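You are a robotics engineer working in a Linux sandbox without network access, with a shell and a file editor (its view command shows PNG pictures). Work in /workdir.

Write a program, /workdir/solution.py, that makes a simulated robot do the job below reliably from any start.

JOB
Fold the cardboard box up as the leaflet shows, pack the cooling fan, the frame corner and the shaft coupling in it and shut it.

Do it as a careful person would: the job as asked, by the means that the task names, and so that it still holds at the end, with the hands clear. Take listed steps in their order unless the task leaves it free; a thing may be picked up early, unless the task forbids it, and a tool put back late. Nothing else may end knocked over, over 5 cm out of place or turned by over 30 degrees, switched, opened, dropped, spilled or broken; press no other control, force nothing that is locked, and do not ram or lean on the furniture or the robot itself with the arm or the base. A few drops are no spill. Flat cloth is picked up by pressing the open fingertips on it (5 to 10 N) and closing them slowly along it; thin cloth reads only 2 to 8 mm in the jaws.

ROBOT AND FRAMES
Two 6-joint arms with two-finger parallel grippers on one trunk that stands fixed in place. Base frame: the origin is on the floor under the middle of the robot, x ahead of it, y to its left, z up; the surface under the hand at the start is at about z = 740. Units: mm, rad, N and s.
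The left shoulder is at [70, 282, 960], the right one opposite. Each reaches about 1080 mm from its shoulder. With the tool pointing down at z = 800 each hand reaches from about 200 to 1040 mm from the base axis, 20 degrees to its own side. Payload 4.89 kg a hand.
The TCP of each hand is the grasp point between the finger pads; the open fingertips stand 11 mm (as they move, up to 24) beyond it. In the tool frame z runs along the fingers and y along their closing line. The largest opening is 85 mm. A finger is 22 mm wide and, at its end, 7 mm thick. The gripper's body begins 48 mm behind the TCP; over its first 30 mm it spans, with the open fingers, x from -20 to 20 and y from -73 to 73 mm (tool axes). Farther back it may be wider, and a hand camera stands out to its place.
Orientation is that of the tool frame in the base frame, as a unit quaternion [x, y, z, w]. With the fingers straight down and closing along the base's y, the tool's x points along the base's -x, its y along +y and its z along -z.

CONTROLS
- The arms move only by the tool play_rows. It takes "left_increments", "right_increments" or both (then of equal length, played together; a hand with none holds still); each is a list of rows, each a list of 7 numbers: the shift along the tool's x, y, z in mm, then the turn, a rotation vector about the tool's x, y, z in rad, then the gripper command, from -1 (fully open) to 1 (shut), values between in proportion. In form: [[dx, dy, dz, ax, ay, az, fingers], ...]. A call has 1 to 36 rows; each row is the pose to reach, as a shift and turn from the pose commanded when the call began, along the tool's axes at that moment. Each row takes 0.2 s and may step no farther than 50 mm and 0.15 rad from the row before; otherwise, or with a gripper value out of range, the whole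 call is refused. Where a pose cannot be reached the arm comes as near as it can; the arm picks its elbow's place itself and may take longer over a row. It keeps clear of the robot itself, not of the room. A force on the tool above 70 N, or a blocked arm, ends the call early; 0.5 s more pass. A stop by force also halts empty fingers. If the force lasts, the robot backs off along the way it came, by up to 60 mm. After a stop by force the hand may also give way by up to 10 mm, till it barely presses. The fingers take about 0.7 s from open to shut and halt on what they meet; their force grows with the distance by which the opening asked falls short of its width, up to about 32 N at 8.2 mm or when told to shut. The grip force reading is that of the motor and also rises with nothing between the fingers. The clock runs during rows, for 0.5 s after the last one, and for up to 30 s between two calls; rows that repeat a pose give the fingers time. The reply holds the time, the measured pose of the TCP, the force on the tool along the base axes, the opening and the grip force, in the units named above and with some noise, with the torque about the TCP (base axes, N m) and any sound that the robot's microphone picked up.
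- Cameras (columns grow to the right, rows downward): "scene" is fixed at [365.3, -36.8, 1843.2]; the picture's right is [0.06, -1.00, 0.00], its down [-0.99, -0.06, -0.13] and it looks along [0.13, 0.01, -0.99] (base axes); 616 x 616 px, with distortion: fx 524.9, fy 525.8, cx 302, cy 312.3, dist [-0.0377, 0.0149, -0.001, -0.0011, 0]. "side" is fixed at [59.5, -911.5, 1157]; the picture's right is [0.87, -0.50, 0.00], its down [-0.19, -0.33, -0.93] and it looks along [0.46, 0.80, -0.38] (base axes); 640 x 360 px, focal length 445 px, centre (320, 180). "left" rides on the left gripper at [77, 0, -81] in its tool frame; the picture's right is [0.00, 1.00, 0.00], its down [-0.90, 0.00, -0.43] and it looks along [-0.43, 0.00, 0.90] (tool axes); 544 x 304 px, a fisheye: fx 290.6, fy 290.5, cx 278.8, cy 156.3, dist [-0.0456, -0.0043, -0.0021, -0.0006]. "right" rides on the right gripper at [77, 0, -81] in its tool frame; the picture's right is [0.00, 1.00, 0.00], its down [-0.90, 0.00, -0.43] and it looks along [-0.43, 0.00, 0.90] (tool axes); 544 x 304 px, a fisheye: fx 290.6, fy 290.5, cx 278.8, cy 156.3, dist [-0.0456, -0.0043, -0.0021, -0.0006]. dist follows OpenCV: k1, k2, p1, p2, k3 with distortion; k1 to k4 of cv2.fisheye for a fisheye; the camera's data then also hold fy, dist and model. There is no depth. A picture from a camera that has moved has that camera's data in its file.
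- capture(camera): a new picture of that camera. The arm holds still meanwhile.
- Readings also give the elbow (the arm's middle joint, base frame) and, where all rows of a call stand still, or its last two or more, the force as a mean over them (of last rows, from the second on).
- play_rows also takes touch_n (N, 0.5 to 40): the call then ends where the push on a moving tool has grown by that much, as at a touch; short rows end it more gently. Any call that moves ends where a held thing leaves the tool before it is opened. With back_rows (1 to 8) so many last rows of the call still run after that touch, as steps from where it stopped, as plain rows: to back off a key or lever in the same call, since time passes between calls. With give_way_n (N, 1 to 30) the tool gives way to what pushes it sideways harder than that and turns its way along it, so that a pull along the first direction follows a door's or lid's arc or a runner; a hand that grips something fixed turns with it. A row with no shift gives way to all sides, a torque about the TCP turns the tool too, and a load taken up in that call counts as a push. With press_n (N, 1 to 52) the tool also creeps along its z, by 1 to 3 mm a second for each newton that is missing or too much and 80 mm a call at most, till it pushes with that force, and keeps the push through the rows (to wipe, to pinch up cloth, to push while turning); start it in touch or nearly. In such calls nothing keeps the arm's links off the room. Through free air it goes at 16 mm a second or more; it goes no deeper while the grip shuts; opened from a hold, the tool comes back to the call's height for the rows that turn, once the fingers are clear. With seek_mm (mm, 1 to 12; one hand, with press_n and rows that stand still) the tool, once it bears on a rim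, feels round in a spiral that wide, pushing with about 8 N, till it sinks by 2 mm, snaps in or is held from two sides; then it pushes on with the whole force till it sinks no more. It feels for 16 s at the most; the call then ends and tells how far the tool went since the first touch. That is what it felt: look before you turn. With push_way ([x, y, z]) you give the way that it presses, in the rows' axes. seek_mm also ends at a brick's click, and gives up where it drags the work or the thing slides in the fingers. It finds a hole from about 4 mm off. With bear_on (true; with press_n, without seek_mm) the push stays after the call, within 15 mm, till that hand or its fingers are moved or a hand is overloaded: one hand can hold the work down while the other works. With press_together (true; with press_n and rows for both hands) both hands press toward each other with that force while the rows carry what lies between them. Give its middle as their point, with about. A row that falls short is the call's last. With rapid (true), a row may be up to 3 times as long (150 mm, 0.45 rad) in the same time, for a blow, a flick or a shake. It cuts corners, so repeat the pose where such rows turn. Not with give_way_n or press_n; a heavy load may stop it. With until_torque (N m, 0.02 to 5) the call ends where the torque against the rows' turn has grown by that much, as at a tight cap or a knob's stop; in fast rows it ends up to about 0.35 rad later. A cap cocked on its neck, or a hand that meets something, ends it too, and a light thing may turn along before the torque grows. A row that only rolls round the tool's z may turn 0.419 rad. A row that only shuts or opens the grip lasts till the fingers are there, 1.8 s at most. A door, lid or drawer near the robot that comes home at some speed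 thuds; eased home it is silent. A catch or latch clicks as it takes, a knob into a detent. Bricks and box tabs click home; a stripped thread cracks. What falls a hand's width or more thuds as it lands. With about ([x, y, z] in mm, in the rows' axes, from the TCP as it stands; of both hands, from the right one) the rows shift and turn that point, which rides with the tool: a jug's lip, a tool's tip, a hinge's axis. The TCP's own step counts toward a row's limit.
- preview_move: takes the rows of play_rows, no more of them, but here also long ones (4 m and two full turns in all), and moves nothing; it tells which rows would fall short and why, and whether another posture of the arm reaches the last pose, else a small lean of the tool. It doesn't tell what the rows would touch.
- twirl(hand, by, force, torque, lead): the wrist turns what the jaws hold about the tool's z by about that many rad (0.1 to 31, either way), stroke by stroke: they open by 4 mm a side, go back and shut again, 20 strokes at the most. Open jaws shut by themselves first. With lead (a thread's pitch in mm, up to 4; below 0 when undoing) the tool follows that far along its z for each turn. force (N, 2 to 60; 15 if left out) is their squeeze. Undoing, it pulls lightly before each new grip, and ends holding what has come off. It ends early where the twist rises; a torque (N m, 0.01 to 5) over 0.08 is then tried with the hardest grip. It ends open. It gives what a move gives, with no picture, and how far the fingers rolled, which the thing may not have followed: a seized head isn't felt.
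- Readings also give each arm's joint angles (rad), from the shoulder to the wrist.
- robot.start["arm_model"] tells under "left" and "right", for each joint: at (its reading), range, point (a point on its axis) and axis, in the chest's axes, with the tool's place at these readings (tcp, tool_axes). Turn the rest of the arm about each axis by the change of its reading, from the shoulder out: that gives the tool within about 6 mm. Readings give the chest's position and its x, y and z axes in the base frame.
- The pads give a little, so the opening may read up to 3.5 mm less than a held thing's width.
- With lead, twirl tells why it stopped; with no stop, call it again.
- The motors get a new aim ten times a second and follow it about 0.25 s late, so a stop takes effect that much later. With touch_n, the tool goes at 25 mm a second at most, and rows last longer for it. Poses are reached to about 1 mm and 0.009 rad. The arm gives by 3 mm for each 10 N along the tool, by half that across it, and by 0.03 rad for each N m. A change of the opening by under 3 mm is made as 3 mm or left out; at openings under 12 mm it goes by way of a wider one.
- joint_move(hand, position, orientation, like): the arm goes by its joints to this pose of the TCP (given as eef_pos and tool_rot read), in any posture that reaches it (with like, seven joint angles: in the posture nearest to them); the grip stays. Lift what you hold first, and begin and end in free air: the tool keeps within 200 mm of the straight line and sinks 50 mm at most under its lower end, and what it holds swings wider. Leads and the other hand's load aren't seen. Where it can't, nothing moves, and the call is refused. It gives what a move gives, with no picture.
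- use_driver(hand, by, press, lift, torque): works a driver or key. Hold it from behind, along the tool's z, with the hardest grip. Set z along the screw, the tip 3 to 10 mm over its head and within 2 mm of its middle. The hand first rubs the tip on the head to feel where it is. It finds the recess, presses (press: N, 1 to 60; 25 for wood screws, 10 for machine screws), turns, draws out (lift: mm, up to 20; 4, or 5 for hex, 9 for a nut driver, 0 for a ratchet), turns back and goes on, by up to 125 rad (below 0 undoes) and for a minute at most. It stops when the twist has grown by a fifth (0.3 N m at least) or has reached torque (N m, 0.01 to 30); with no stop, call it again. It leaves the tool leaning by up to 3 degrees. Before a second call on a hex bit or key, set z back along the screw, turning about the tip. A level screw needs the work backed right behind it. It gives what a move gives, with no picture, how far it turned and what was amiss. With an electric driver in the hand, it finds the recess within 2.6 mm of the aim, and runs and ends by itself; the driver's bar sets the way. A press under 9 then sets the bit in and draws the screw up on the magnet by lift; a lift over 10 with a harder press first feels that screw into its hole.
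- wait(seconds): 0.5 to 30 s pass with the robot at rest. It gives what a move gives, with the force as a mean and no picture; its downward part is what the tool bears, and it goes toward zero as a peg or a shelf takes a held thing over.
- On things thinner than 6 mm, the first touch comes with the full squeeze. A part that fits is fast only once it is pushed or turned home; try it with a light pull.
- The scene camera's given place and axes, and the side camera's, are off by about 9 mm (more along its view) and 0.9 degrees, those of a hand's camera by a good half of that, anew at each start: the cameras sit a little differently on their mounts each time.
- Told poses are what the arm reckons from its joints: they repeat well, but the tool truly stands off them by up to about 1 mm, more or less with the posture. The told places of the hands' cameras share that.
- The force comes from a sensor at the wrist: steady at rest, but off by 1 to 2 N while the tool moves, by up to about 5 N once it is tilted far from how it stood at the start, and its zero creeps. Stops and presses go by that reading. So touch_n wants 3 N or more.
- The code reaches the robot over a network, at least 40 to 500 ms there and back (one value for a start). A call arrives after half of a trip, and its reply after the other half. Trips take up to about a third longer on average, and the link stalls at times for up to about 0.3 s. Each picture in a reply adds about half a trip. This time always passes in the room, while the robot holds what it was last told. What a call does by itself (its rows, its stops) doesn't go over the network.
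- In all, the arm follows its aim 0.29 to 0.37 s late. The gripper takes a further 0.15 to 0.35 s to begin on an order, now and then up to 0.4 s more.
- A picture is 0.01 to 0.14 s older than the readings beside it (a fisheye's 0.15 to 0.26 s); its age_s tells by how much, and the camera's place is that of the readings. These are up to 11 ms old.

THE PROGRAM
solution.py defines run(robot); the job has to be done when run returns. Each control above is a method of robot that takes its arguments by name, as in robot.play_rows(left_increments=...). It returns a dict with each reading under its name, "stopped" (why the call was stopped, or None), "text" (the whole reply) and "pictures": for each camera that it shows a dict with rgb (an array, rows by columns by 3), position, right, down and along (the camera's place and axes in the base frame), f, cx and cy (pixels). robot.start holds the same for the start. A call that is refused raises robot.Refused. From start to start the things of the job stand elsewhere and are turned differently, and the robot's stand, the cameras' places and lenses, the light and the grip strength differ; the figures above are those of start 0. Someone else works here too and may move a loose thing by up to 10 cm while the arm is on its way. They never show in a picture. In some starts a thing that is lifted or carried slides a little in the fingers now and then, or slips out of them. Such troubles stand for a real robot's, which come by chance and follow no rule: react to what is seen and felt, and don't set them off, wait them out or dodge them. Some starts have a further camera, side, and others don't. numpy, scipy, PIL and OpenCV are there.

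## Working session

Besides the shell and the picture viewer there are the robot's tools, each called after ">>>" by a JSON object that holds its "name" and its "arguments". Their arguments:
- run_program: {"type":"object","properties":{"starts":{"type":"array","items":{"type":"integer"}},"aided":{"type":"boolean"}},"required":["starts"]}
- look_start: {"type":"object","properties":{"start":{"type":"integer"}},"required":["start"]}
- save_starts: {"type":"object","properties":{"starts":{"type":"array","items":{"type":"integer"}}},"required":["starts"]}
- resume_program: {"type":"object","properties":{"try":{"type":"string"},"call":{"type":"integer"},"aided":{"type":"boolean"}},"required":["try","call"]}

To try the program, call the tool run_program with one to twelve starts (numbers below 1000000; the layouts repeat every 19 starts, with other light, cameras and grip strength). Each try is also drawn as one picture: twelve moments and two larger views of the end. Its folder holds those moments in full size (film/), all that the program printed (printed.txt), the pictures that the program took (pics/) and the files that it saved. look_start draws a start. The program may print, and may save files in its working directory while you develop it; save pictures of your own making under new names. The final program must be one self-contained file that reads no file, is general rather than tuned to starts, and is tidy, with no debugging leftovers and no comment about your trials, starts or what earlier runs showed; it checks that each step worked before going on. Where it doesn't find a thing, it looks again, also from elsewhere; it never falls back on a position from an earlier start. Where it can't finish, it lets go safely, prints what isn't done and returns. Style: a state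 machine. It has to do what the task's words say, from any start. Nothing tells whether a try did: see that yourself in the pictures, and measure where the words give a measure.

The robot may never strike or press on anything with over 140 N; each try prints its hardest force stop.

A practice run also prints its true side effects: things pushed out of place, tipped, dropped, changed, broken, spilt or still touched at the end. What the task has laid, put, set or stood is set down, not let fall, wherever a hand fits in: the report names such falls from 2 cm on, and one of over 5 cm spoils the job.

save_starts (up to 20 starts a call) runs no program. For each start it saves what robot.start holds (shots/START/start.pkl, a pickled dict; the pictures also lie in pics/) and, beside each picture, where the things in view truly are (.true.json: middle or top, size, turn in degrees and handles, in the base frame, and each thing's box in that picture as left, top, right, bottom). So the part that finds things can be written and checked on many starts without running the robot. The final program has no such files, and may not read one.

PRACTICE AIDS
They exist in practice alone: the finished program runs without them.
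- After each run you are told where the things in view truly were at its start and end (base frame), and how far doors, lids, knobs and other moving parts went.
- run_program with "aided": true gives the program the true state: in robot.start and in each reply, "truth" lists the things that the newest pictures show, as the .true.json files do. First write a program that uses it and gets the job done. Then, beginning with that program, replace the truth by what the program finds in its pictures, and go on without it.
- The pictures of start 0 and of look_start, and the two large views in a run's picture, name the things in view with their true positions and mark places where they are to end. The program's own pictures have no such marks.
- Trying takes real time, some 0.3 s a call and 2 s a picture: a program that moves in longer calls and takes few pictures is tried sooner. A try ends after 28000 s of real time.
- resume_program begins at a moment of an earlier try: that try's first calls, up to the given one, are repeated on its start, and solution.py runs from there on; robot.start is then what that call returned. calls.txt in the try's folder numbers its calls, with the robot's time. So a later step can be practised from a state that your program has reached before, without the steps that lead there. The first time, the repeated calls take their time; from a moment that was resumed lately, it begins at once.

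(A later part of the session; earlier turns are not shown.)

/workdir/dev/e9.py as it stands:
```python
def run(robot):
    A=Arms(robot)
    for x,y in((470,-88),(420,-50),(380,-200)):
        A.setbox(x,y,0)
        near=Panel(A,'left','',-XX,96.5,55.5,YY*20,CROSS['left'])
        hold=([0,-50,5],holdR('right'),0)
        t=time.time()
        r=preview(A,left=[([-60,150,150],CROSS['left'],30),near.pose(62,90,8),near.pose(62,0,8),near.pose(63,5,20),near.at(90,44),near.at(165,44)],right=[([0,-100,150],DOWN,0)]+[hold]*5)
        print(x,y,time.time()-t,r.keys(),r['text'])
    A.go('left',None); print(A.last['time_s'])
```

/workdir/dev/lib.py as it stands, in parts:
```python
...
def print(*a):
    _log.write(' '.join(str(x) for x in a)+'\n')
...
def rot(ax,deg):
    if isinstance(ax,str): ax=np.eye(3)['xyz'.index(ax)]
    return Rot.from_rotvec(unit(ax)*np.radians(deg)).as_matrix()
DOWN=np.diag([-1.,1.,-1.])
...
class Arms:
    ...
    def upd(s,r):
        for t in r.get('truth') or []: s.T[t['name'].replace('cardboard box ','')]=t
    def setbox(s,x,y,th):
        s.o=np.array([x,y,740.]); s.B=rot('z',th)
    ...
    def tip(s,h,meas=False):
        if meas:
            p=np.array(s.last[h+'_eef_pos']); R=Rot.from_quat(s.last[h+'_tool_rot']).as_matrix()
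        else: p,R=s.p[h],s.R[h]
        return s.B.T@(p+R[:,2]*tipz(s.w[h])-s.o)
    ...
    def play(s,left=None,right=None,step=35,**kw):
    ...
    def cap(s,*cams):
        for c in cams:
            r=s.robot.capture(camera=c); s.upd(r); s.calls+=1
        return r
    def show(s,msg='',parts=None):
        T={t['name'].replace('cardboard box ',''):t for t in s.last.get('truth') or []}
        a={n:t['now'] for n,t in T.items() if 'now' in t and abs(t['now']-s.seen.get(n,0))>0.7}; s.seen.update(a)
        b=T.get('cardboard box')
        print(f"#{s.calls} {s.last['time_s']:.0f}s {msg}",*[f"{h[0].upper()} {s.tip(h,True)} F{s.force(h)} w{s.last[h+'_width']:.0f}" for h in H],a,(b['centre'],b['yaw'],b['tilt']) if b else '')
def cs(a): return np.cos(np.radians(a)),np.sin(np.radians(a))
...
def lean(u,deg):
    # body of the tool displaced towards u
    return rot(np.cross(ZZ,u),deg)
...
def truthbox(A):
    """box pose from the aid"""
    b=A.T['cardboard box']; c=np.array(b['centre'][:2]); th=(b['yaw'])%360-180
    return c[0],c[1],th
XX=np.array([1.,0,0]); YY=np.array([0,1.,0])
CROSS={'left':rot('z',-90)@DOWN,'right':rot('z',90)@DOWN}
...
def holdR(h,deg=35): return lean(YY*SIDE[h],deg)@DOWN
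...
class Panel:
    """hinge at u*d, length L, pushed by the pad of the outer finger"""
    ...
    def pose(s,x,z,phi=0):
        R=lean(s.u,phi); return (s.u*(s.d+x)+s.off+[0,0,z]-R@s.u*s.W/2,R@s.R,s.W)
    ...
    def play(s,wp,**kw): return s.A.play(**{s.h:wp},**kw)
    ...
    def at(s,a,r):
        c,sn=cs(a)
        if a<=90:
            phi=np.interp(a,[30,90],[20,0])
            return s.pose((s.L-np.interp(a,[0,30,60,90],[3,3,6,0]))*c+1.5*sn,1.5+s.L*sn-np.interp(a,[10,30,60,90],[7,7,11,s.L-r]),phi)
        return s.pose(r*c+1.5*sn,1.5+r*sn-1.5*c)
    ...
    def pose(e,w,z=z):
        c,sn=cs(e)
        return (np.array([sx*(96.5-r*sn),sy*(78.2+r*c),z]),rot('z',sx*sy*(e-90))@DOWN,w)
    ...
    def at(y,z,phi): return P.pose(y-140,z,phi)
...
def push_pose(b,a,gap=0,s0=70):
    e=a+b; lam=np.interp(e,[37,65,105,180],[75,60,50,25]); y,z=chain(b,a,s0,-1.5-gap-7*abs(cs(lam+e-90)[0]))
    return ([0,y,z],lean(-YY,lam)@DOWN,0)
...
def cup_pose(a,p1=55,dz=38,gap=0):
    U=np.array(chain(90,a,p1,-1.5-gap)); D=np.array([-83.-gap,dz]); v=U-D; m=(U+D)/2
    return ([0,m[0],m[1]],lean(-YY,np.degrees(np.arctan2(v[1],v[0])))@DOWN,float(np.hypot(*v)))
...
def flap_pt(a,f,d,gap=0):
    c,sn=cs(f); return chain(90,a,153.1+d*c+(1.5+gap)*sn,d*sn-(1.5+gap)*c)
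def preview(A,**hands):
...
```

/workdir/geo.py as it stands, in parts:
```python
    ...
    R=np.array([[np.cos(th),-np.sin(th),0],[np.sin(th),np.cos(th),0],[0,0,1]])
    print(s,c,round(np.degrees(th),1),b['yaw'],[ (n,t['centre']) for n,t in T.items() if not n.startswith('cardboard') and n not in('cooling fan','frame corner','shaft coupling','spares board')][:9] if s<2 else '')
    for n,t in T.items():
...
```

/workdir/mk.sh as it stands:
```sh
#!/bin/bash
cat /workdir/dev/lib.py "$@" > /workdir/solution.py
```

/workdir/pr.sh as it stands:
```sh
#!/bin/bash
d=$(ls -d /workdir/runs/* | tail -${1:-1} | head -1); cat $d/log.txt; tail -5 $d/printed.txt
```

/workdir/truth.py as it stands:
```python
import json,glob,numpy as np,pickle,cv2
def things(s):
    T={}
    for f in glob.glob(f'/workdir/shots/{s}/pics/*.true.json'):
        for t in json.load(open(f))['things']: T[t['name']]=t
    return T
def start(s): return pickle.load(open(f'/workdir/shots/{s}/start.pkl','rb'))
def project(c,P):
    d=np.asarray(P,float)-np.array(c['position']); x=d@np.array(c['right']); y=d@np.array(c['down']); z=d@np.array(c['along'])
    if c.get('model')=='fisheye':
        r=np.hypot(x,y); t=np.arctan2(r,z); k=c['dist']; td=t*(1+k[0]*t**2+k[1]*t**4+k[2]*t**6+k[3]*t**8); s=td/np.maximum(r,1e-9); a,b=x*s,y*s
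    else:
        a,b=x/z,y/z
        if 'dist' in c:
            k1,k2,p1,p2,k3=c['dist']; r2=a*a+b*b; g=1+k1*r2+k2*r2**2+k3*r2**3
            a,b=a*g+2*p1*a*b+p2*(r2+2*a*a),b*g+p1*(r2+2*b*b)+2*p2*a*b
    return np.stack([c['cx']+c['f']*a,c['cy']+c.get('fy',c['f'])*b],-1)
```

```bash
cd /workdir; python3 - <<'E'
from truth import *
L=[]
for s in range(19):
    T=things(s); b=T['cardboard box']; L.append((s,b['centre'][0],b['centre'][1],round(b['yaw']%360-180)))
    print(s,b['size'],b['foot_top_z'],[(n[:5],T[n]['centre'][:2],T[n]['size']) for n in('cooling fan','frame corner','shaft coupling') if n in T],[n for n in T if not n.startswith('cardboard') and n not in('cooling fan','frame corner','shaft coupling','spares board')])
open('dev/lay.txt','w').write('LAY='+repr(L)+'\n')
E
cat dev/lay.txt - > dev/e9.py <<'E'
def earpose(sx,sy,e,w=0,z=41):
    c,sn=cs(e); return (np.array([sx*(96.5-45*sn),sy*(78.2+45*c),z]),rot('z',sx*sy*(e-90))@DOWN,w)
def phases(A):
    def pan(P,r=44): return [P.pose(P.L+9,110,8),P.pose(P.L+9,0,8),P.pose(P.L+8,3,20),P.at(40,r),P.at(90,r),P.at(170,r)]
    def hold(h,p,deg=35): return [(np.array(p)+[0,0,120],holdR(h,deg),0),(p,holdR(h,deg),0)]
    g=wing_pose; f=front_pose; RL=lean(-XX,12)@DOWN
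    return dict(
     far=(hold('left',[0,50,5]),pan(Panel(A,'right','',XX,96.5,55.5,-YY*20,CROSS['right']))),
     near=(pan(Panel(A,'left','',-XX,96.5,55.5,YY*20,CROSS['left'])),hold('right',[0,-50,5])),
     backears=(hold('left',[0,50,5]),[earpose(1,-1,-22),earpose(1,-1,60),earpose(1,-1,158),earpose(1,-1,90),earpose(-1,-1,90),earpose(-1,-1,-22,45,95),earpose(-1,-1,-22),earpose(-1,-1,60),earpose(-1,-1,158)]),
     frontears=([earpose(1,1,-22),earpose(1,1,60),earpose(1,1,158),earpose(1,1,90),earpose(-1,1,90),earpose(-1,1,-22,45,95),earpose(-1,1,-22),earpose(-1,1,60),earpose(-1,1,158)],hold('right',[0,-45,5])),
     front=([([0,190,5],lean(YY,20)@DOWN,30),([0,70,98],DOWN,30),([0,27,68],DOWN,30),([0,66,6],DOWN,30)],hold('right',[0,-45,5])),
     farwing=(hold('left',[0,-170,5],42),pan(Panel(A,'right','',XX,92,47,-YY*232,CROSS['right']),38)),
     nearwing=(hold('left',[0,-170,5],42),pan(Panel(A,'right','',-XX,92,47,-YY*232,CROSS['right']),38)),
     flap=(hold('left',[0,-170,5],42),pan(Panel(A,'right','',-YY,289.8,46,XX*35,DOWN),38)[:5]),
     back=([([-48,78.2,35],RL,0)],[g(0,40,50),g(0,0),g(45,0),g(92,0)]),
     close=([f(83.5,48)]*5+[f(125,110),f(*flap_pt(58,55,28,15)),f(*flap_pt(77,109,22))],[([0,-340,160],lean(-YY,60)@DOWN,0),push_pose(37,0,25,100),push_pose(37,0,0,60),push_pose(90,15,0,60),cup_pose(42),cup_pose(58),cup_pose(58),cup_pose(77)]))
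def test(A,name,x,y,th=0):
    A.setbox(x,y,th); l,r=phases(A)[name]; n=max(len(l),len(r))
    l=[([0,200,200],DOWN,0)]+l+l[-1:]*(n-len(l)); r=[([30,-200,200],DOWN,0)]+r+r[-1:]*(n-len(r))
    try: t=preview(A,left=l,right=r)['text']
    except A.robot.Refused as e: return 'REF '+str(e)[:60]
    return '' if t.startswith('every') else re.sub('; another.*?\)|; no other.*?\)|would fall short|the arm would meet the |hand','',t).replace('\n',' | ')[:150]
def run(robot):
    A=Arms(robot)
    for s,x,y,th in LAY:
        dx={3:15,9:30,17:35,18:50}.get(s,0)
        print('far',s,x-dx,y,th,test(A,'far',x-dx,y,th))
    for name in phases(A):
        for y in (-300,-230,-160,-100,-50,0,50):
            lo,hi=320,640; why=''; top=test(A,name,600,y)
            while hi-lo>10:
                m=(lo+hi)//2; t=test(A,name,m,y)
                if t: lo=m; why=t
                else: hi=m
            print(name,y,hi,why,'   TOP '+top if top else '')
E
./mk.sh dev/e9.py
```

```text
0 [193.0, 163.0, 3.0] [740.0, 743.0] [('cooli', [617.0, 293.0], [40.0, 40.0, 20.0]), ('frame', [598.0, 210.0], [42.0, 42.0, 28.0]), ('shaft', [578.0, 127.0], [25.0, 25.0, 30.0])] ['printed cone', 'trial print']
1 [193.0, 163.0, 3.0] [740.0, 743.0] [('cooli', [613.0, 142.0], [40.0, 40.0, 20.0]), ('frame', [554.0, 204.0], [42.0, 42.0, 28.0]), ('shaft', [496.0, 266.0], [25.0, 25.0, 30.0])] []
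2 [193.0, 163.0, 3.0] [740.0, 743.0] [('cooli', [625.0, 177.0], [40.0, 40.0, 20.0]), ('frame', [547.0, 212.0], [42.0, 42.0, 28.0]), ('shaft', [470.0, 247.0], [25.0, 25.0, 30.0])] []
3 [193.0, 163.0, 3.0] [740.0, 743.0] [('cooli', [594.0, 83.0], [40.0, 40.0, 20.0]), ('frame', [549.0, 155.0], [42.0, 42.0, 28.0]), ('shaft', [504.0, 228.0], [25.0, 25.0, 30.0])] []
4 [193.0, 163.0, 3.0] [740.0, 743.0] [('cooli', [554.0, 134.0], [40.0, 40.0, 20.0]), ('frame', [575.0, 216.0], [42.0, 42.0, 28.0]), ('shaft', [597.0, 299.0], [25.0, 25.0, 30.0])] []
5 [193.0, 163.0, 3.0] [740.0, 743.0] [('cooli', [669.0, 101.0], [40.0, 40.0, 20.0]), ('frame', [613.0, 166.0], [42.0, 42.0, 28.0]), ('shaft', [558.0, 231.0], [25.0, 25.0, 30.0])] []
6 [193.0, 163.0, 3.0] [740.0, 743.0] [('cooli', [491.0, 194.0], [40.0, 40.0, 20.0]), ('frame', [455.0, 271.0], [42.0, 42.0, 28.0]), ('shaft', [420.0, 348.0], [25.0, 25.0, 30.0])] []
7 [193.0, 163.0, 3.0] [740.0, 743.0] [('cooli', [356.0, 69.0], [40.0, 40.0, 20.0]), ('frame', [417.0, 128.0], [42.0, 42.0, 28.0]), ('shaft', [478.0, 187.0], [25.0, 25.0, 30.0])] []
8 [193.0, 163.0, 3.0] [740.0, 743.0] [('cooli', [339.0, 105.0], [40.0, 40.0, 20.0]), ('frame', [422.0, 89.0], [42.0, 42.0, 28.0]), ('shaft', [506.0, 74.0], [25.0, 25.0, 30.0])] []
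9 [193.0, 163.0, 3.0] [740.0, 743.0] [('cooli', [543.0, 267.0], [40.0, 40.0, 20.0]), ('frame', [472.0, 315.0], [42.0, 42.0, 28.0]), ('shaft', [402.0, 363.0], [25.0, 25.0, 30.0])] []
10 [193.0, 163.0, 3.0] [740.0, 743.0] [('cooli', [399.0, 22.0], [40.0, 40.0, 20.0]), ('frame', [446.0, 92.0], [42.0, 42.0, 28.0]), ('shaft', [493.0, 163.0], [25.0, 25.0, 30.0])] []
11 [193.0, 163.0, 3.0] [740.0, 743.0] [('cooli', [387.0, 141.0], [40.0, 40.0, 20.0]), ('frame', [467.0, 113.0], [42.0, 42.0, 28.0]), ('shaft', [547.0, 85.0], [25.0, 25.0, 30.0])] ['trial print']
12 [193.0, 163.0, 3.0] [740.0, 743.0] [('cooli', [353.0, 381.0], [40.0, 40.0, 20.0]), ('frame', [375.0, 299.0], [42.0, 42.0, 28.0]), ('shaft', [397.0, 216.0], [25.0, 25.0, 30.0])] []
13 [193.0, 163.0, 3.0] [740.0, 743.0] [('cooli', [727.0, 127.0], [40.0, 40.0, 20.0]), ('frame', [643.0, 112.0], [42.0, 42.0, 28.0]), ('shaft', [559.0, 97.0], [25.0, 25.0, 30.0])] []
14 [193.0, 163.0, 3.0] [740.0, 743.0] [('cooli', [414.0, 257.0], [40.0, 40.0, 20.0]), ('frame', [474.0, 318.0], [42.0, 42.0, 28.0]), ('shaft', [534.0, 378.0], [25.0, 25.0, 30.0])] []
15 [193.0, 163.0, 3.0] [740.0, 743.0] [('cooli', [650.0, 244.0], [40.0, 40.0, 20.0]), ('frame', [569.0, 271.0], [42.0, 42.0, 28.0]), ('shaft', [488.0, 298.0], [25.0, 25.0, 30.0])] []
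16 [193.0, 163.0, 3.0] [740.0, 743.0] [('cooli', [355.0, 280.0], [40.0, 40.0, 20.0]), ('frame', [319.0, 203.0], [42.0, 42.0, 28.0]), ('shaft', [284.0, 126.0], [25.0, 25.0, 30.0])] ['trial print', 'printed cone', 'teal filament reel']
17 [193.0, 163.0, 3.0] [740.0, 743.0] [('cooli', [503.0, 206.0], [40.0, 40.0, 20.0]), ('frame', [580.0, 170.0], [42.0, 42.0, 28.0]), ('shaft', [658.0, 134.0], [25.0, 25.0, 30.0])] []
18 [193.0, 163.0, 3.0] [740.0, 743.0] [('cooli', [339.0, 156.0], [40.0, 40.0, 20.0]), ('frame', [422.0, 173.0], [42.0, 42.0, 28.0]), ('shaft', [505.0, 190.0], [25.0, 25.0, 30.0])] []
```

>>> {"name": "run_program", "arguments": {"starts": [5]}}

```text
start 5: the program ran to its end; ended at 208 s after 439 calls; force stops 0; side effects: none; picture: runs/024_start5/film.png
truly, at the start (base frame, mm): cardboard box middle [472.0, -186.0, 741.0], turned 174.0 degrees; cooling fan middle [669.0, 101.0, 758.0], turned -134.0 degrees; cardboard box inside top [472.0, -188.0, 743.0], turned 174.0 degrees; frame corner middle [613.0, 166.0, 762.0], turned -148.0 degrees; shaft coupling middle [558.0, 231.0, 763.0], turned -140.0 degrees; cardboard box left back ear middle [584.0, -307.0, 741.0], turned to 0.0 degrees (shut 90.0, open 0.0); cardboard box leaflet middle [812.0, -261.0, 873.0], turned -103.0 degrees; cardboard box left side middle [596.0, -200.0, 741.0], turned to 0.0 degrees (shut 90.0, open 0.0); cardboard box left lid wing middle [561.0, -414.0, 741.0], turned to 0.0 degrees (shut 90.0, open 0.0); cardboard box back wall middle [460.0, -294.0, 741.0], turned to -0.0 degrees (shut 90.0, open 0.0); spares board middle [613.0, 166.0, 744.0], turned -140.0 degrees; cardboard box lid middle [449.0, -398.0, 741.0], turned to 0.0 degrees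 (shut 90.0, open 0.0); cardboard box left front ear middle [608.0, -93.0, 741.0], turned to -0.0 degrees (shut 90.0, open 0.0); cardboard box lid flap middle [437.0, -497.0, 741.0], turned to 0.0 degrees (shut 90.0, open 0.0); cardboard box front wall middle [485.0, -77.0, 741.0], turned to -0.0 degrees (shut 90.0, open 0.0); cardboard box right back ear middle [337.0, -279.0, 741.0], turned to 0.0 degrees (shut 90.0, open 0.0)
truly, at the end (base frame, mm): cardboard box middle [472.0, -186.0, 741.0], turned 174.0 degrees; cooling fan middle [669.0, 101.0, 758.0], turned -134.0 degrees; cardboard box inside top [472.0, -188.0, 743.0], turned 174.0 degrees; frame corner middle [613.0, 166.0, 762.0], turned -148.0 degrees; shaft coupling middle [558.0, 231.0, 763.0], turned -140.0 degrees; cardboard box left back ear middle [584.0, -307.0, 741.0], turned to 0.0 degrees (shut 90.0, open 0.0); cardboard box leaflet middle [812.0, -261.0, 873.0], turned -103.0 degrees; cardboard box left side middle [596.0, -200.0, 741.0], turned to 0.0 degrees (shut 90.0, open 0.0); cardboard box left lid wing middle [561.0, -414.0, 741.0], turned to 0.0 degrees (shut 90.0, open 0.0); cardboard box back wall middle [460.0, -294.0, 741.0], turned to -0.0 degrees (shut 90.0, open 0.0); spares board middle [613.0, 166.0, 744.0], turned -140.0 degrees; cardboard box lid middle [449.0, -398.0, 741.0], turned to 0.0 degrees (shut 90.0, open 0.0); cardboard box left front ear middle [608.0, -93.0, 741.0], turned to -0.0 degrees (shut 90.0, open 0.0); cardboard box lid flap middle [437.0, -497.0, 741.0], turned to 0.0 degrees (shut 90.0, open 0.0); cardboard box front wall middle [485.0, -77.0, 741.0], turned to -0.0 degrees (shut 90.0, open 0.0); cardboard box right back ear middle [337.0, -279.0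, 741.0], turned to 0.0 degrees (shut 90.0, open 0.0)
truly, parts that move: cardboard box left back ear turns from 90 (shut) to 0 (open) degrees: 0 at the start, 0 to 0 on the way, 0 at the end; cardboard box left side turns from 90 (shut) to 0 (open) degrees: 0 at the start, 0 to 0 on the way, 0 at the end; cardboard box left lid wing turns from 90 (shut) to 0 (open) degrees: 0 at the start, 0 to 0 on the way, 0 at the end; cardboard box back wall turns from 90 (shut) to 0 (open) degrees: -0 at the start, -0 to -0 on the way, -0 at the end; cardboard box lid turns from 90 (shut) to 0 (open) degrees: 0 at the start, 0 to 0 on the way, 0 at the end; cardboard box left front ear turns from 90 (shut) to 0 (open) degrees: -0 at the start, -0 to -0 on the way, -0 at the end; cardboard box lid flap turns from 90 (shut) to 0 (open) degrees: 0 at the start, 0 to 0 on the way, 0 at the end; cardboard box front wall turns from 90 (shut) to 0 (open) degrees: -0 at the start, -0 to -0 on the way, -0 at the end
solution.py:233: SyntaxWarning: invalid escape sequence '\)'
  return '' if t.startswith('every') else re.sub('; another.*?\)|; no other.*?\)|would fall short|the arm would meet the |hand','',t).replace('\n',' | ')[:150]
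```

```bash
cd /workdir; ./pr.sh | cut -c1-170
```

```text
far 0 424.0 -193.0 -1 
far 1 445.0 -116.0 20 
far 2 429.0 -149.0 26 
far 3 491.0 -252.0 22 
far 4 482.0 -260.0 -20 
far 5 472.0 -186.0 -6 
far 6 456.0 -87.0 -30 
far 7 423.0 -250.0 -25 
far 8 431.0 -305.0 35 
far 9 390.0 -55.0 1 
far 10 459.0 -273.0 22 
far 11 382.0 -161.0 10 
far 12 397.0 -55.0 -1 
far 13 512.0 -220.0 15 
far 14 480.0 -55.0 19 
far 15 428.0 -38.0 2 
far 16 405.0 -161.0 -16 
far 17 499.0 -306.0 -3 
far 18 362.0 -149.0 8 
far -300 330  
far -230 330  
far -160 330  
far -100 330  
far -50 330  
far 0 330  
far 50 330  
near -300 500 left  : row 4 (row 4: other arm; short by 2.0 mm and 0.052 rad 
near -230 450 left  : row 4 (row 4: other arm; short by 2.0 mm and 0.07 rad 
near -160 410 left  : row 4 (row 4: robot's body; short by 2.0 mm and 0.087 rad 
near -100 410 left  : row 4 (row 4: robot's body; short by 2.0 mm and 0.087 rad 
near -50 410 left  : row 4 (row 4: robot's body; short by 2.0 mm and 0.087 rad 
near 0 410 left  : row 4 (row 4: robot's body; short by 2.0 mm and 0.087 rad 
near 50 410 left  : row 4 (row 4: robot's body; short by 2.0 mm and 0.087 rad 
backears -300 440 right  : row 8 (row 8: robot's body; short by 9.0 mm and 0.0 rad 
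backears -230 430 right  : row 8 (row 8: robot's body; short by 9.0 mm and 0.0 rad 
backears -160 400 right  : row 8 (row 8: robot's body; short by 5.0 mm and 0.0 rad 
backears -100 340 right  : row 8, 9 (row 8: robot's body; short by 12.0 mm and 0.0 rad 
backears -50 330  
backears 0 330  
backears 50 330  
frontears -300 370 left  : row 7, 8, 9 (row 7: other arm; short by 58.0 mm and 1.257 rad 
frontears -230 340 right  : row 3, 4, 5, 6, 7, 8, 9, 10 (row 3: robot's body; short by 23.0 mm and 0.0 rad; no clear posture reaches the last pose from here; it does wit 
frontears -160 340 right  : row 3, 4, 5, 6, 7, 8, 9, 10 (row 3: robot's body; short by 8.0 mm and 0.0 rad; no clear posture reaches the last pose from here; it does with 
frontears -100 330  
frontears -50 330  
frontears 0 330  
frontears 50 330  
front -300 330  
front -230 340 right  : row 3, 4, 5 (row 3: robot's body; short by 24.0 mm and 0.0 rad; no clear posture reaches the last pose from here; it does with the tool turne 
front -160 340 right  : row 3, 4, 5 (row 3: robot's body; short by 6.0 mm and 0.0 rad; no clear posture reaches the last pose from here; it does with the tool turned 
front -100 330  
front -50 330  
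front 0 330  
front 50 330  
farwing -300 330  
farwing -230 330  
farwing -160 330  
farwing -100 330  
farwing -50 330  
farwing 0 330  
farwing 50 330  
nearwing -300 540 right  : row 4 (row 4: robot's body; short by 2.0 mm and 0.052 rad 
nearwing -230 560 right  : row 4 (row 4: robot's body; short by 2.0 mm and 0.052 rad 
nearwing -160 560 right  : row 4 (row 4: robot's body; short by 2.0 mm and 0.052 rad 
nearwing -100 540 right  : row 4 (row 4: robot's body; short by 3.0 mm and 0.087 rad 
nearwing -50 520 right  : row 4 (row 4: robot's body; short by 2.0 mm and 0.087 rad 
nearwing 0 490 right  : row 4 (row 4: robot's body; short by 2.0 mm and 0.052 rad 
nearwing 50 430 right  : row 4 (row 4: robot's body; short by 2.0 mm and 0.052 rad 
flap -300 360 left  : row 2 (row 2: other arm; short by 58.0 mm and 0.105 rad | right  : row 2 (row 2: other arm; short by 29.0 mm and 0.017 rad 
flap -230 350 left  : row 2 (row 2: other arm; short by 13.0 mm and 0.017 rad 
flap -160 330  
flap -100 330  
flap -50 330  
flap 0 330  
flap 50 330  
back -300 340 right  : row 4, 5 (row 4: other arm; short by 67.0 mm and 0.471 rad 
back -230 330  
back -160 330  
back -100 330  
back -50 330  
back 0 330  
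back 50 330  
close -300 330  
close -230 330  
close -160 330  
close -100 330  
close -50 330  
close 0 330  
close 50 330  
solution.py:233: SyntaxWarning: invalid escape sequence '\)'
  return '' if t.startswith('every') else re.sub('; another.*?\)|; no other.*?\)|would fall short|the arm would meet the |hand','',t).replace('\n',' | ')[:150]
```

```bash
cd /workdir; cat > dev/e10.py <<'E'
def run(robot):
    A=Arms(robot); A.o=np.array([0,0,740.])
    l,r=A.tip('left'),A.tip('right')
    A.play(left=[([l[0],l[1],330],None,85),([420,520,330],DOWN,85)],right=[([r[0]-20,r[1],330],None,85),([420,-540,330],DOWN,85)],step=48)
    A.cap('scene'); A.show('parked')
    x,y,th=truthbox(A); c=np.array([x,y,0])+rot('z',th)@[0,-70,0]
    def view(c,psi,z):
        R=rot('z',psi)@DOWN; p=c+R[:,0]*60; p[0]=max(p[0],400); return ([p[0],p[1],z],R,85)
    A.play(right=[view(c,-70,240)],step=48); A.cap('right')
    A.play(right=[view(c,70,240)],step=48); A.cap('right')
    A.play(right=[view(c,0,240)],left=[view(c+[0,340,0],0,240)],step=48); A.cap('right','left'); A.show('looked')
    b=np.array(A.T['spares board']['centre'])-[0,0,744]
    A.play(left=[view(b,0,170)],right=[([420,-540,330],DOWN,85)],step=48); A.cap('left'); A.show('board')
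    b=np.array(A.T['frame corner']['centre'])*[1,1,0]
    A.play(left=[(b+[0,0,90],DOWN,85)],step=48); A.cap('left'); A.show('board')
E
./mk.sh dev/e10.py
```

```text
(no output)
```

>>> {"name": "run_program", "arguments": {"starts": [0,1,2,3,4,6,7,8,9,10], "aided": true}}

```text
start 0: the program ran to its end; ended at 20 s after 13 calls; force stops 0; side effects: none; picture: runs/025_start0/film.png
truly, at the start (base frame, mm): cardboard box middle [424.0, -193.0, 741.0], turned 179.0 degrees; cooling fan middle [617.0, 293.0, 758.0], turned -7.0 degrees; cardboard box inside top [424.0, -195.0, 743.0], turned 179.0 degrees; frame corner middle [598.0, 210.0, 762.0], turned -21.0 degrees; shaft coupling middle [578.0, 127.0, 763.0], turned -13.0 degrees; spares board middle [598.0, 210.0, 744.0], turned -13.0 degrees; cardboard box leaflet middle [814.0, -259.0, 873.0], turned -94.0 degrees; cardboard box left side middle [548.0, -195.0, 741.0], turned to 0.0 degrees (shut 90.0, open 0.0); cardboard box left back ear middle [546.0, -303.0, 741.0], turned to 0.0 degrees (shut 90.0, open 0.0); cardboard box left front ear middle [549.0, -88.0, 741.0], turned to -0.0 degrees (shut 90.0, open 0.0); cardboard box back wall middle [422.0, -303.0, 741.0], turned to -0.0 degrees (shut 90.0, open 0.0); cardboard box left lid wing middle [534.0, -412.0, 741.0], turned to 0.0 degrees (shut 90.0, open 0.0); cardboard box front wall middle [425.0, -84.0, 741.0], turned to -0.0 degrees (shut 90.0, open 0.0); printed cone middle [1010.0, 380.0, 775.0], turned -90.0 degrees; trial print middle [1030.0, 300.0, 785.0], turned -76.0 degrees; cardboard box wall top middle [426.0, -53.0, 741.0], turned to -0.0 degrees (shut 90.0, open 0.0)
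truly, at the end (base frame, mm): cardboard box middle [424.0, -193.0, 741.0], turned 179.0 degrees; cooling fan middle [617.0, 293.0, 758.0], turned -7.0 degrees; cardboard box inside top [424.0, -195.0, 743.0], turned 179.0 degrees; frame corner middle [598.0, 210.0, 762.0], turned -21.0 degrees; shaft coupling middle [578.0, 127.0, 763.0], turned -13.0 degrees; spares board middle [598.0, 210.0, 744.0], turned -13.0 degrees; cardboard box inner wall middle [426.0, -23.0, 741.0], turned to -0.0 degrees (shut 90.0, open 0.0); cardboard box left front ear middle [549.0, -88.0, 741.0], turned to -0.0 degrees (shut 90.0, open 0.0); cardboard box wall top middle [426.0, -53.0, 741.0], turned to -0.0 degrees (shut 90.0, open 0.0); cardboard box lid flap middle [419.0, -506.0, 741.0], turned to 0.0 degrees (shut 90.0, open 0.0); cardboard box front wall middle [425.0, -84.0, 741.0], turned to -0.0 degrees (shut 90.0, open 0.0); cardboard box lid middle [421.0, -407.0, 741.0], turned to 0.0 degrees (shut 90.0, open 0.0); cardboard box left lid wing middle [534.0, -412.0, 741.0], turned to 0.0 degrees (shut 90.0, open 0.0); cardboard box right lid wing middle [307.0, -408.0, 741.0], turned to 0.0 degrees (shut 90.0, open 0.0); cardboard box back wall middle [422.0, -303.0, 741.0], turned to -0.0 degrees (shut 90.0, open 0.0); cardboard box left side middle [548.0, -195.0, 741.0], turned to 0.0 degrees (shut 90.0, open 0.0)
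truly, parts that move: cardboard box left side turns from 90 (shut) to 0 (open) degrees: 0 at the start, 0 to 0 on the way, 0 at the end; cardboard box left back ear turns from 90 (shut) to 0 (open) degrees: 0 at the start, 0 to 0 on the way, 0 at the end; cardboard box left front ear turns from 90 (shut) to 0 (open) degrees: -0 at the start, -0 to -0 on the way, -0 at the end; cardboard box back wall turns from 90 (shut) to 0 (open) degrees: -0 at the start, -0 to -0 on the way, -0 at the end; cardboard box left lid wing turns from 90 (shut) to 0 (open) degrees: 0 at the start, 0 to 0 on the way, 0 at the end; cardboard box front wall turns from 90 (shut) to 0 (open) degrees: -0 at the start, -0 to -0 on the way, -0 at the end; cardboard box wall top turns from 90 (shut) to 0 (open) degrees: -0 at the start, -0 to -0 on the way, -0 at the end; cardboard box lid flap turns from 90 (shut) to 0 (open) degrees: 0 at the start, 0 to 0 on the way, 0 at the end

start 1: the program ran to its end; ended at 18 s after 13 calls; force stops 0; side effects: none; picture: runs/025_start1/film.png
truly, at the start (base frame, mm): cardboard box middle [445.0, -116.0, 741.0], turned -160.0 degrees; cooling fan middle [613.0, 142.0, 758.0], turned -131.0 degrees; cardboard box inside top [446.0, -117.0, 743.0], turned -160.0 degrees; frame corner middle [554.0, 204.0, 762.0], turned -145.0 degrees; shaft coupling middle [496.0, 266.0, 763.0], turned -137.0 degrees; cardboard box left lid wing middle [626.0, -280.0, 741.0], turned to 0.0 degrees (shut 90.0, open 0.0); cardboard box leaflet middle [807.0, -177.0, 873.0], turned -74.0 degrees; cardboard box left back ear middle [599.0, -174.0, 741.0], turned to 0.0 degrees (shut 90.0, open 0.0); cardboard box lid middle [518.0,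 -316.0, 741.0], turned to 0.0 degrees (shut 90.0, open 0.0); cardboard box lid flap middle [552.0, -409.0, 741.0], turned to 0.0 degrees (shut 90.0, open 0.0); cardboard box back wall middle [483.0, -218.0, 741.0], turned to -0.0 degrees (shut 90.0, open 0.0); cardboard box left side middle [562.0, -73.0, 741.0], turned to 0.0 degrees (shut 90.0, open 0.0); spares board middle [554.0, 204.0, 744.0], turned -137.0 degrees; cardboard box right lid wing middle [413.0, -358.0, 741.0], turned to 0.0 degrees (shut 90.0, open 0.0); cardboard box right back ear middle [366.0, -259.0, 741.0], turned to 0.0 degrees (shut 90.0, open 0.0); cardboard box left front ear middle [525.0, 28.0, 741.0], turned to -0.0 degrees (shut 90.0, open 0.0)
truly, at the end (base frame, mm): cardboard box middle [445.0, -116.0, 741.0], turned -160.0 degrees; cooling fan middle [613.0, 142.0, 758.0], turned -131.0 degrees; cardboard box inside top [446.0, -117.0, 743.0], turned -160.0 degrees; frame corner middle [554.0, 204.0, 762.0], turned -145.0 degrees; shaft coupling middle [496.0, 266.0, 763.0], turned -137.0 degrees; spares board middle [554.0, 204.0, 744.0], turned -137.0 degrees; cardboard box left front ear middle [525.0, 28.0, 741.0], turned to -0.0 degrees (shut 90.0, open 0.0); cardboard box inner wall middle [387.0, 45.0, 741.0], turned to -0.0 degrees (shut 90.0, open 0.0); cardboard box wall top middle [397.0, 16.0, 741.0], turned to -0.0 degrees (shut 90.0, open 0.0); cardboard box front wall middle [408.0, -13.0, 741.0], turned to -0.0 degrees (shut 90.0, open 0.0); cardboard box left side middle [562.0, -73.0, 741.0], turned to 0.0 degrees (shut 90.0, open 0.0); cardboard box right front ear middle [292.0, -57.0, 741.0], turned to -0.0 degrees (shut 90.0, open 0.0); cardboard box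 right lid wing middle [413.0, -358.0, 741.0], turned to 0.0 degrees (shut 90.0, open 0.0); cardboard box lid flap middle [552.0, -409.0, 741.0], turned to 0.0 degrees (shut 90.0, open 0.0); cardboard box left back ear middle [599.0, -174.0, 741.0], turned to 0.0 degrees (shut 90.0, open 0.0); cardboard box lid middle [518.0, -316.0, 741.0], turned to 0.0 degrees (shut 90.0, open 0.0)
truly, parts that move: cardboard box left lid wing turns from 90 (shut) to 0 (open) degrees: 0 at the start, 0 to 0 on the way, 0 at the end; cardboard box left back ear turns from 90 (shut) to 0 (open) degrees: 0 at the start, 0 to 0 on the way, 0 at the end; cardboard box lid turns from 90 (shut) to 0 (open) degrees: 0 at the start, 0 to 0 on the way, 0 at the end; cardboard box lid flap turns from 90 (shut) to 0 (open) degrees: 0 at the start, 0 to 0 on the way, 0 at the end; cardboard box back wall turns from 90 (shut) to 0 (open) degrees: -0 at the start, -0 to -0 on the way, -0 at the end; cardboard box left side turns from 90 (shut) to 0 (open) degrees: 0 at the start, 0 to 0 on the way, 0 at the end; cardboard box right lid wing turns from 90 (shut) to 0 (open) degrees: 0 at the start, 0 to 0 on the way, 0 at the end; cardboard box right back ear turns from 90 (shut) to 0 (open) degrees: 0 at the start, 0 to 0 on the way, 0 at the end

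start 2: the program ran to its end; ended at 19 s after 13 calls; force stops 0; side effects: none; picture: runs/025_start2/film.png
truly, at the start (base frame, mm): cardboard box middle [429.0, -149.0, 741.0], turned -154.0 degrees; cooling fan middle [625.0, 177.0, 758.0], turned -108.0 degrees; cardboard box inside top [430.0, -151.0, 743.0], turned -154.0 degrees; frame corner middle [547.0, 212.0, 762.0], turned -122.0 degrees; shaft coupling middle [470.0, 247.0, 763.0], turned -114.0 degrees; cardboard box left lid wing middle [627.0, -293.0, 741.0], turned to 0.0 degrees (shut 90.0, open 0.0); cardboard box left back ear middle [588.0, -190.0, 741.0], turned to 0.0 degrees (shut 90.0, open 0.0); cardboard box leaflet middle [846.0, -54.0, 873.0], turned -102.0 degrees; cardboard box lid middle [524.0, -340.0, 741.0], turned to 0.0 degrees (shut 90.0, open 0.0); spares board middle [547.0, 212.0, 744.0], turned -114.0 degrees; cardboard box left side middle [540.0, -94.0, 741.0], turned to 0.0 degrees (shut 90.0, open 0.0); cardboard box back wall middle [478.0, -247.0, 741.0], turned to -0.0 degrees (shut 90.0, open 0.0); cardboard box lid flap middle [568.0, -429.0, 741.0], turned to 0.0 degrees (shut 90.0, open 0.0); cardboard box right lid wing middle [424.0, -394.0, 741.0], turned to 0.0 degrees (shut 90.0, open 0.0); cardboard box left front ear middle [492.0, 2.0, 741.0], turned to -0.0 degrees (shut 90.0, open 0.0); cardboard box right back ear middle [366.0, -301.0, 741.0], turned to 0.0 degrees (shut 90.0, open 0.0)
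truly, at the end (base frame, mm): cardboard box middle [429.0, -149.0, 741.0], turned -154.0 degrees; cooling fan middle [625.0, 177.0, 758.0], turned -108.0 degrees; cardboard box inside top [430.0, -151.0, 743.0], turned -154.0 degrees; frame corner middle [547.0, 212.0, 762.0], turned -122.0 degrees; shaft coupling middle [470.0, 247.0, 763.0], turned -114.0 degrees; spares board middle [547.0, 212.0, 744.0], turned -114.0 degrees; cardboard box left front ear middle [492.0, 2.0, 741.0], turned to -0.0 degrees (shut 90.0, open 0.0); cardboard box inner wall middle [353.0, 3.0, 741.0], turned to -0.0 degrees (shut 90.0, open 0.0); cardboard box wall top middle [367.0, -24.0, 741.0], turned to -0.0 degrees (shut 90.0, open 0.0); cardboard box left side middle [540.0, -94.0, 741.0], turned to 0.0 degrees (shut 90.0, open 0.0); cardboard box front wall middle [380.0, -51.0, 741.0], turned to -0.0 degrees (shut 90.0, open 0.0); cardboard box right lid wing middle [424.0, -394.0, 741.0], turned to 0.0 degrees (shut 90.0, open 0.0); cardboard box lid flap middle [568.0, -429.0, 741.0], turned to 0.0 degrees (shut 90.0, open 0.0); cardboard box leaflet middle [846.0, -54.0, 873.0], turned -102.0 degrees; cardboard box lid middle [524.0, -340.0, 741.0], turned to 0.0 degrees (shut 90.0, open 0.0); cardboard box left back ear middle [588.0, -190.0, 741.0], turned to 0.0 degrees (shut 90.0, open 0.0)
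truly, parts that move: cardboard box left lid wing turns from 90 (shut) to 0 (open) degrees: 0 at the start, 0 to 0 on the way, 0 at the end; cardboard box left back ear turns from 90 (shut) to 0 (open) degrees: 0 at the start, 0 to 0 on the way, 0 at the end; cardboard box lid turns from 90 (shut) to 0 (open) degrees: 0 at the start, 0 to 0 on the way, 0 at the end; cardboard box left side turns from 90 (shut) to 0 (open) degrees: 0 at the start, 0 to 0 on the way, 0 at the end; cardboard box back wall turns from 90 (shut) to 0 (open) degrees: -0 at the start, -0 to -0 on the way, -0 at the end; cardboard box lid flap turns from 90 (shut) to 0 (open) degrees: 0 at the start, 0 to 0 on the way, 0 at the end; cardboard box right lid wing turns from 90 (shut) to 0 (open) degrees: 0 at the start, 0 to 0 on the way, 0 at the end; cardboard box left front ear turns from 90 (shut) to 0 (open) degrees: -0 at the start, -0 to -0 on the way, -0 at the end

start 3: the program ran to its end; ended at 21 s after 13 calls; force stops 0; side effects: none; picture: runs/025_start3/film.png
truly, at the start (base frame, mm): cardboard box middle [506.0, -252.0, 741.0], turned -158.0 degrees; cooling fan middle [594.0, 83.0, 758.0], turned -142.0 degrees; cardboard box inside top [507.0, -254.0, 743.0], turned -158.0 degrees; frame corner middle [549.0, 155.0, 762.0], turned -156.0 degrees; shaft coupling middle [504.0, 228.0, 763.0], turned -148.0 degrees; spares board middle [549.0, 155.0, 744.0], turned -148.0 degrees; cardboard box left side middle [621.0, -206.0, 741.0], turned to 0.0 degrees (shut 90.0, open 0.0); cardboard box leaflet middle [810.0, -258.0, 873.0], turned -84.0 degrees; cardboard box back wall middle [547.0, -354.0, 741.0], turned to -0.0 degrees (shut 90.0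, open 0.0); cardboard box left back ear middle [661.0, -306.0, 741.0], turned to 0.0 degrees (shut 90.0, open 0.0); cardboard box front wall middle [466.0, -151.0, 741.0], turned to -0.0 degrees (shut 90.0, open 0.0); cardboard box left front ear middle [581.0, -106.0, 741.0], turned to -0.0 degrees (shut 90.0, open 0.0); cardboard box wall top middle [454.0, -122.0, 741.0], turned to -0.0 degrees (shut 90.0, open 0.0); cardboard box right side middle [391.0, -298.0, 741.0], turned to 0.0 degrees (shut 90.0, open 0.0); cardboard box lid middle [585.0, -450.0, 741.0], turned to 0.0 degrees (shut 90.0, open 0.0); cardboard box left lid wing middle [692.0, -412.0, 741.0], turned to 0.0 degrees (shut 90.0, open 0.0)
truly, at the end (base frame, mm): cardboard box middle [506.0, -252.0, 741.0], turned -158.0 degrees; cooling fan middle [594.0, 83.0, 758.0], turned -142.0 degrees; cardboard box inside top [507.0, -254.0, 743.0], turned -158.0 degrees; frame corner middle [549.0, 155.0, 762.0], turned -156.0 degrees; shaft coupling middle [504.0, 228.0, 763.0], turned -148.0 degrees; spares board middle [549.0, 155.0, 744.0], turned -148.0 degrees; cardboard box left front ear middle [581.0, -106.0, 741.0], turned to -0.0 degrees (shut 90.0, open 0.0); cardboard box inner wall middle [443.0, -94.0, 741.0], turned to -0.0 degrees (shut 90.0, open 0.0); cardboard box wall top middle [454.0, -122.0, 741.0], turned to -0.0 degrees (shut 90.0, open 0.0); cardboard box front wall middle [466.0, -151.0, 741.0], turned to -0.0 degrees (shut 90.0, open 0.0); cardboard box right lid wing middle [481.0, -495.0, 741.0], turned to 0.0 degrees (shut 90.0, open 0.0); cardboard box right back ear middle [431.0, -398.0, 741.0], turned to 0.0 degrees (shut 90.0, open 0.0); cardboard box left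 side middle [621.0, -206.0, 741.0], turned to 0.0 degrees (shut 90.0, open 0.0); cardboard box lid middle [585.0, -450.0, 741.0], turned to 0.0 degrees (shut 90.0, open 0.0); cardboard box lid flap middle [622.0, -543.0, 741.0], turned to 0.0 degrees (shut 90.0, open 0.0); cardboard box back wall middle [547.0, -354.0, 741.0], turned to -0.0 degrees (shut 90.0, open 0.0)
truly, parts that move: cardboard box left side turns from 90 (shut) to 0 (open) degrees: 0 at the start, 0 to 0 on the way, 0 at the end; cardboard box back wall turns from 90 (shut) to 0 (open) degrees: -0 at the start, -0 to -0 on the way, -0 at the end; cardboard box left back ear turns from 90 (shut) to 0 (open) degrees: 0 at the start, 0 to 0 on the way, 0 at the end; cardboard box front wall turns from 90 (shut) to 0 (open) degrees: -0 at the start, -0 to -0 on the way, -0 at the end; cardboard box left front ear turns from 90 (shut) to 0 (open) degrees: -0 at the start, -0 to -0 on the way, -0 at the end; cardboard box wall top turns from 90 (shut) to 0 (open) degrees: -0 at the start, -0 to -0 on the way, -0 at the end; cardboard box right side turns from 90 (shut) to 0 (open) degrees: 0 at the start, 0 to 0 on the way, 0 at the end; cardboard box lid turns from 90 (shut) to 0 (open) degrees: 0 at the start, 0 to 0 on the way, 0 at the end

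start 4: the program ran to its end; ended at 18 s after 13 calls; force stops 0; side effects: none; picture: runs/025_start4/film.png
truly, at the start (base frame, mm): cardboard box middle [482.0, -260.0, 741.0], turned 160.0 degrees; cooling fan middle [554.0, 134.0, 758.0], turned 171.0 degrees; cardboard box inside top [482.0, -261.0, 743.0], turned 160.0 degrees; frame corner middle [575.0, 216.0, 762.0], turned 157.0 degrees; shaft coupling middle [597.0, 299.0, 763.0], turned 165.0 degrees; cardboard box left side middle [599.0, -303.0, 741.0], turned to -0.0 degrees (shut 90.0, open 0.0); cardboard box left front ear middle [636.0, -202.0, 741.0], turned to -0.0 degrees (shut 90.0, open 0.0); cardboard box front wall middle [521.0, -157.0, 741.0], turned to -0.0 degrees (shut 90.0, open 0.0); spares board middle [575.0, 216.0, 744.0], turned 165.0 degrees; cardboard box wall top middle [531.0, -128.0, 741.0], turned to -0.0 degrees (shut 90.0, open 0.0); cardboard box inner wall middle [542.0, -100.0, 741.0], turned to 0.0 degrees (shut 90.0, open 0.0); cardboard box left back ear middle [561.0, -404.0, 741.0], turned to 0.0 degrees (shut 90.0, open 0.0); cardboard box back wall middle [444.0, -362.0, 741.0], turned to -0.0 degrees (shut 90.0, open 0.0); cardboard box right side middle [366.0, -216.0, 741.0], turned to -0.0 degrees (shut 90.0, open 0.0); cardboard box right front ear middle [404.0, -116.0, 741.0], turned to -0.0 degrees (shut 90.0, open 0.0); cardboard box leaflet middle [891.0, -212.0, 873.0], turned -101.0 degrees
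truly, at the end (base frame, mm): cardboard box middle [482.0, -260.0, 741.0], turned 160.0 degrees; cooling fan middle [554.0, 134.0, 758.0], turned 171.0 degrees; cardboard box inside top [482.0, -261.0, 743.0], turned 160.0 degrees; frame corner middle [575.0, 216.0, 762.0], turned 157.0 degrees; shaft coupling middle [597.0, 299.0, 763.0], turned 165.0 degrees; spares board middle [575.0, 216.0, 744.0], turned 165.0 degrees; cardboard box inner wall middle [542.0, -100.0, 741.0], turned to 0.0 degrees (shut 90.0, open 0.0); cardboard box lid flap middle [373.0, -553.0, 741.0], turned to 0.0 degrees (shut 90.0, open 0.0); cardboard box lid middle [408.0, -460.0, 741.0], turned to -0.0 degrees (shut 90.0, open 0.0); cardboard box left lid wing middle [513.0, -502.0, 741.0], turned to 0.0 degrees (shut 90.0, open 0.0); cardboard box wall top middle [531.0, -128.0, 741.0], turned to -0.0 degrees (shut 90.0, open 0.0); cardboard box right lid wing middle [301.0, -423.0, 741.0], turned to 0.0 degrees (shut 90.0, open 0.0); cardboard box back wall middle [444.0, -362.0, 741.0], turned to -0.0 degrees (shut 90.0, open 0.0); cardboard box right front ear middle [404.0, -116.0, 741.0], turned to -0.0 degrees (shut 90.0, open 0.0); cardboard box front wall middle [521.0, -157.0, 741.0], turned to -0.0 degrees (shut 90.0, open 0.0); cardboard box left back ear middle [561.0, -404.0, 741.0], turned to 0.0 degrees (shut 90.0, open 0.0)
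truly, parts that move: cardboard box left side turns from 90 (shut) to 0 (open) degrees: -0 at the start, -0 to -0 on the way, -0 at the end; cardboard box left front ear turns from 90 (shut) to 0 (open) degrees: -0 at the start, -0 to -0 on the way, -0 at the end; cardboard box front wall turns from 90 (shut) to 0 (open) degrees: -0 at the start, -0 to -0 on the way, -0 at the end; cardboard box wall top turns from 90 (shut) to 0 (open) degrees: -0 at the start, -0 to -0 on the way, -0 at the end; cardboard box inner wall turns from 90 (shut) to 0 (open) degrees: 0 at the start, 0 to 0 on the way, 0 at the end; cardboard box left back ear turns from 90 (shut) to 0 (open) degrees: 0 at the start, 0 to 0 on the way, 0 at the end; cardboard box back wall turns from 90 (shut) to 0 (open) degrees: -0 at the start, -0 to -0 on the way, -0 at the end; cardboard box right side turns from 90 (shut) to 0 (open) degrees: -0 at the start, -0 to -0 on the way, -0 at the end

start 6: the program ran to its end; ended at 18 s after 13 calls; force stops 0; side effects: none; picture: runs/025_start6/film.png
truly, at the start (base frame, mm): cardboard box middle [456.0, -87.0, 741.0], turned 150.0 degrees; cooling fan middle [491.0, 194.0, 758.0], turned -150.0 degrees; cardboard box inside top [456.0, -88.0, 743.0], turned 150.0 degrees; frame corner middle [455.0, 271.0, 762.0], turned -164.0 degrees; shaft coupling middle [420.0, 348.0, 763.0], turned -156.0 degrees; cardboard box left side middle [564.0, -149.0, 741.0], turned to -0.0 degrees (shut 90.0, open 0.0); cardboard box left front ear middle [618.0, -56.0, 741.0], turned to -0.0 degrees (shut 90.0, open 0.0); cardboard box front wall middle [511.0, 8.0, 741.0], turned to -0.0 degrees (shut 90.0, open 0.0); cardboard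 box wall top middle [526.0, 34.0, 741.0], turned to -0.0 degrees (shut 90.0, open 0.0); cardboard box leaflet middle [809.0, -44.0, 873.0], turned -96.0 degrees; cardboard box left back ear middle [510.0, -242.0, 741.0], turned to 0.0 degrees (shut 90.0, open 0.0); cardboard box inner wall middle [542.0, 61.0, 741.0], turned to 0.0 degrees (shut 90.0, open 0.0); cardboard box back wall middle [402.0, -182.0, 741.0], turned to -0.0 degrees (shut 90.0, open 0.0); cardboard box right side middle [349.0, -25.0, 741.0], turned to 0.0 degrees (shut 90.0, open 0.0); spares board middle [455.0, 271.0, 744.0], turned -156.0 degrees; cardboard box right front ear middle [403.0, 68.0, 741.0], turned to -0.0 degrees (shut 90.0, open 0.0)
truly, at the end (base frame, mm): cardboard box middle [456.0, -87.0, 741.0], turned 150.0 degrees; cooling fan middle [491.0, 194.0, 758.0], turned -150.0 degrees; cardboard box inside top [456.0, -88.0, 743.0], turned 150.0 degrees; frame corner middle [455.0, 271.0, 762.0], turned -164.0 degrees; shaft coupling middle [420.0, 348.0, 763.0], turned -156.0 degrees; spares board middle [455.0, 271.0, 744.0], turned -156.0 degrees; cardboard box right front ear middle [403.0, 68.0, 741.0], turned to -0.0 degrees (shut 90.0, open 0.0); cardboard box inner wall middle [542.0, 61.0, 741.0], turned to 0.0 degrees (shut 90.0, open 0.0); cardboard box wall top middle [526.0, 34.0, 741.0], turned to -0.0 degrees (shut 90.0, open 0.0); cardboard box front wall middle [511.0, 8.0, 741.0], turned to -0.0 degrees (shut 90.0, open 0.0); cardboard box right side middle [349.0, -25.0, 741.0], turned to 0.0 degrees (shut 90.0, open 0.0); cardboard box left front ear middle [618.0, -56.0, 741.0], turned to -0.0 degrees (shut 90.0, open 0.0); cardboard box left lid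 wing middle [446.0, -331.0, 741.0], turned to 0.0 degrees (shut 90.0, open 0.0); cardboard box lid flap middle [300.0, -358.0, 741.0], turned to 0.0 degrees (shut 90.0, open 0.0); cardboard box right back ear middle [295.0, -118.0, 741.0], turned to 0.0 degrees (shut 90.0, open 0.0); cardboard box lid middle [350.0, -272.0, 741.0], turned to -0.0 degrees (shut 90.0, open 0.0)
truly, parts that move: cardboard box left side turns from 90 (shut) to 0 (open) degrees: -0 at the start, -0 to -0 on the way, -0 at the end; cardboard box left front ear turns from 90 (shut) to 0 (open) degrees: -0 at the start, -0 to -0 on the way, -0 at the end; cardboard box front wall turns from 90 (shut) to 0 (open) degrees: -0 at the start, -0 to -0 on the way, -0 at the end; cardboard box wall top turns from 90 (shut) to 0 (open) degrees: -0 at the start, -0 to -0 on the way, -0 at the end; cardboard box left back ear turns from 90 (shut) to 0 (open) degrees: 0 at the start, 0 to 0 on the way, 0 at the end; cardboard box inner wall turns from 90 (shut) to 0 (open) degrees: 0 at the start, 0 to 0 on the way, 0 at the end; cardboard box back wall turns from 90 (shut) to 0 (open) degrees: -0 at the start, -0 to -0 on the way, -0 at the end; cardboard box right side turns from 90 (shut) to 0 (open) degrees: 0 at the start, 0 to 0 on the way, 0 at the end

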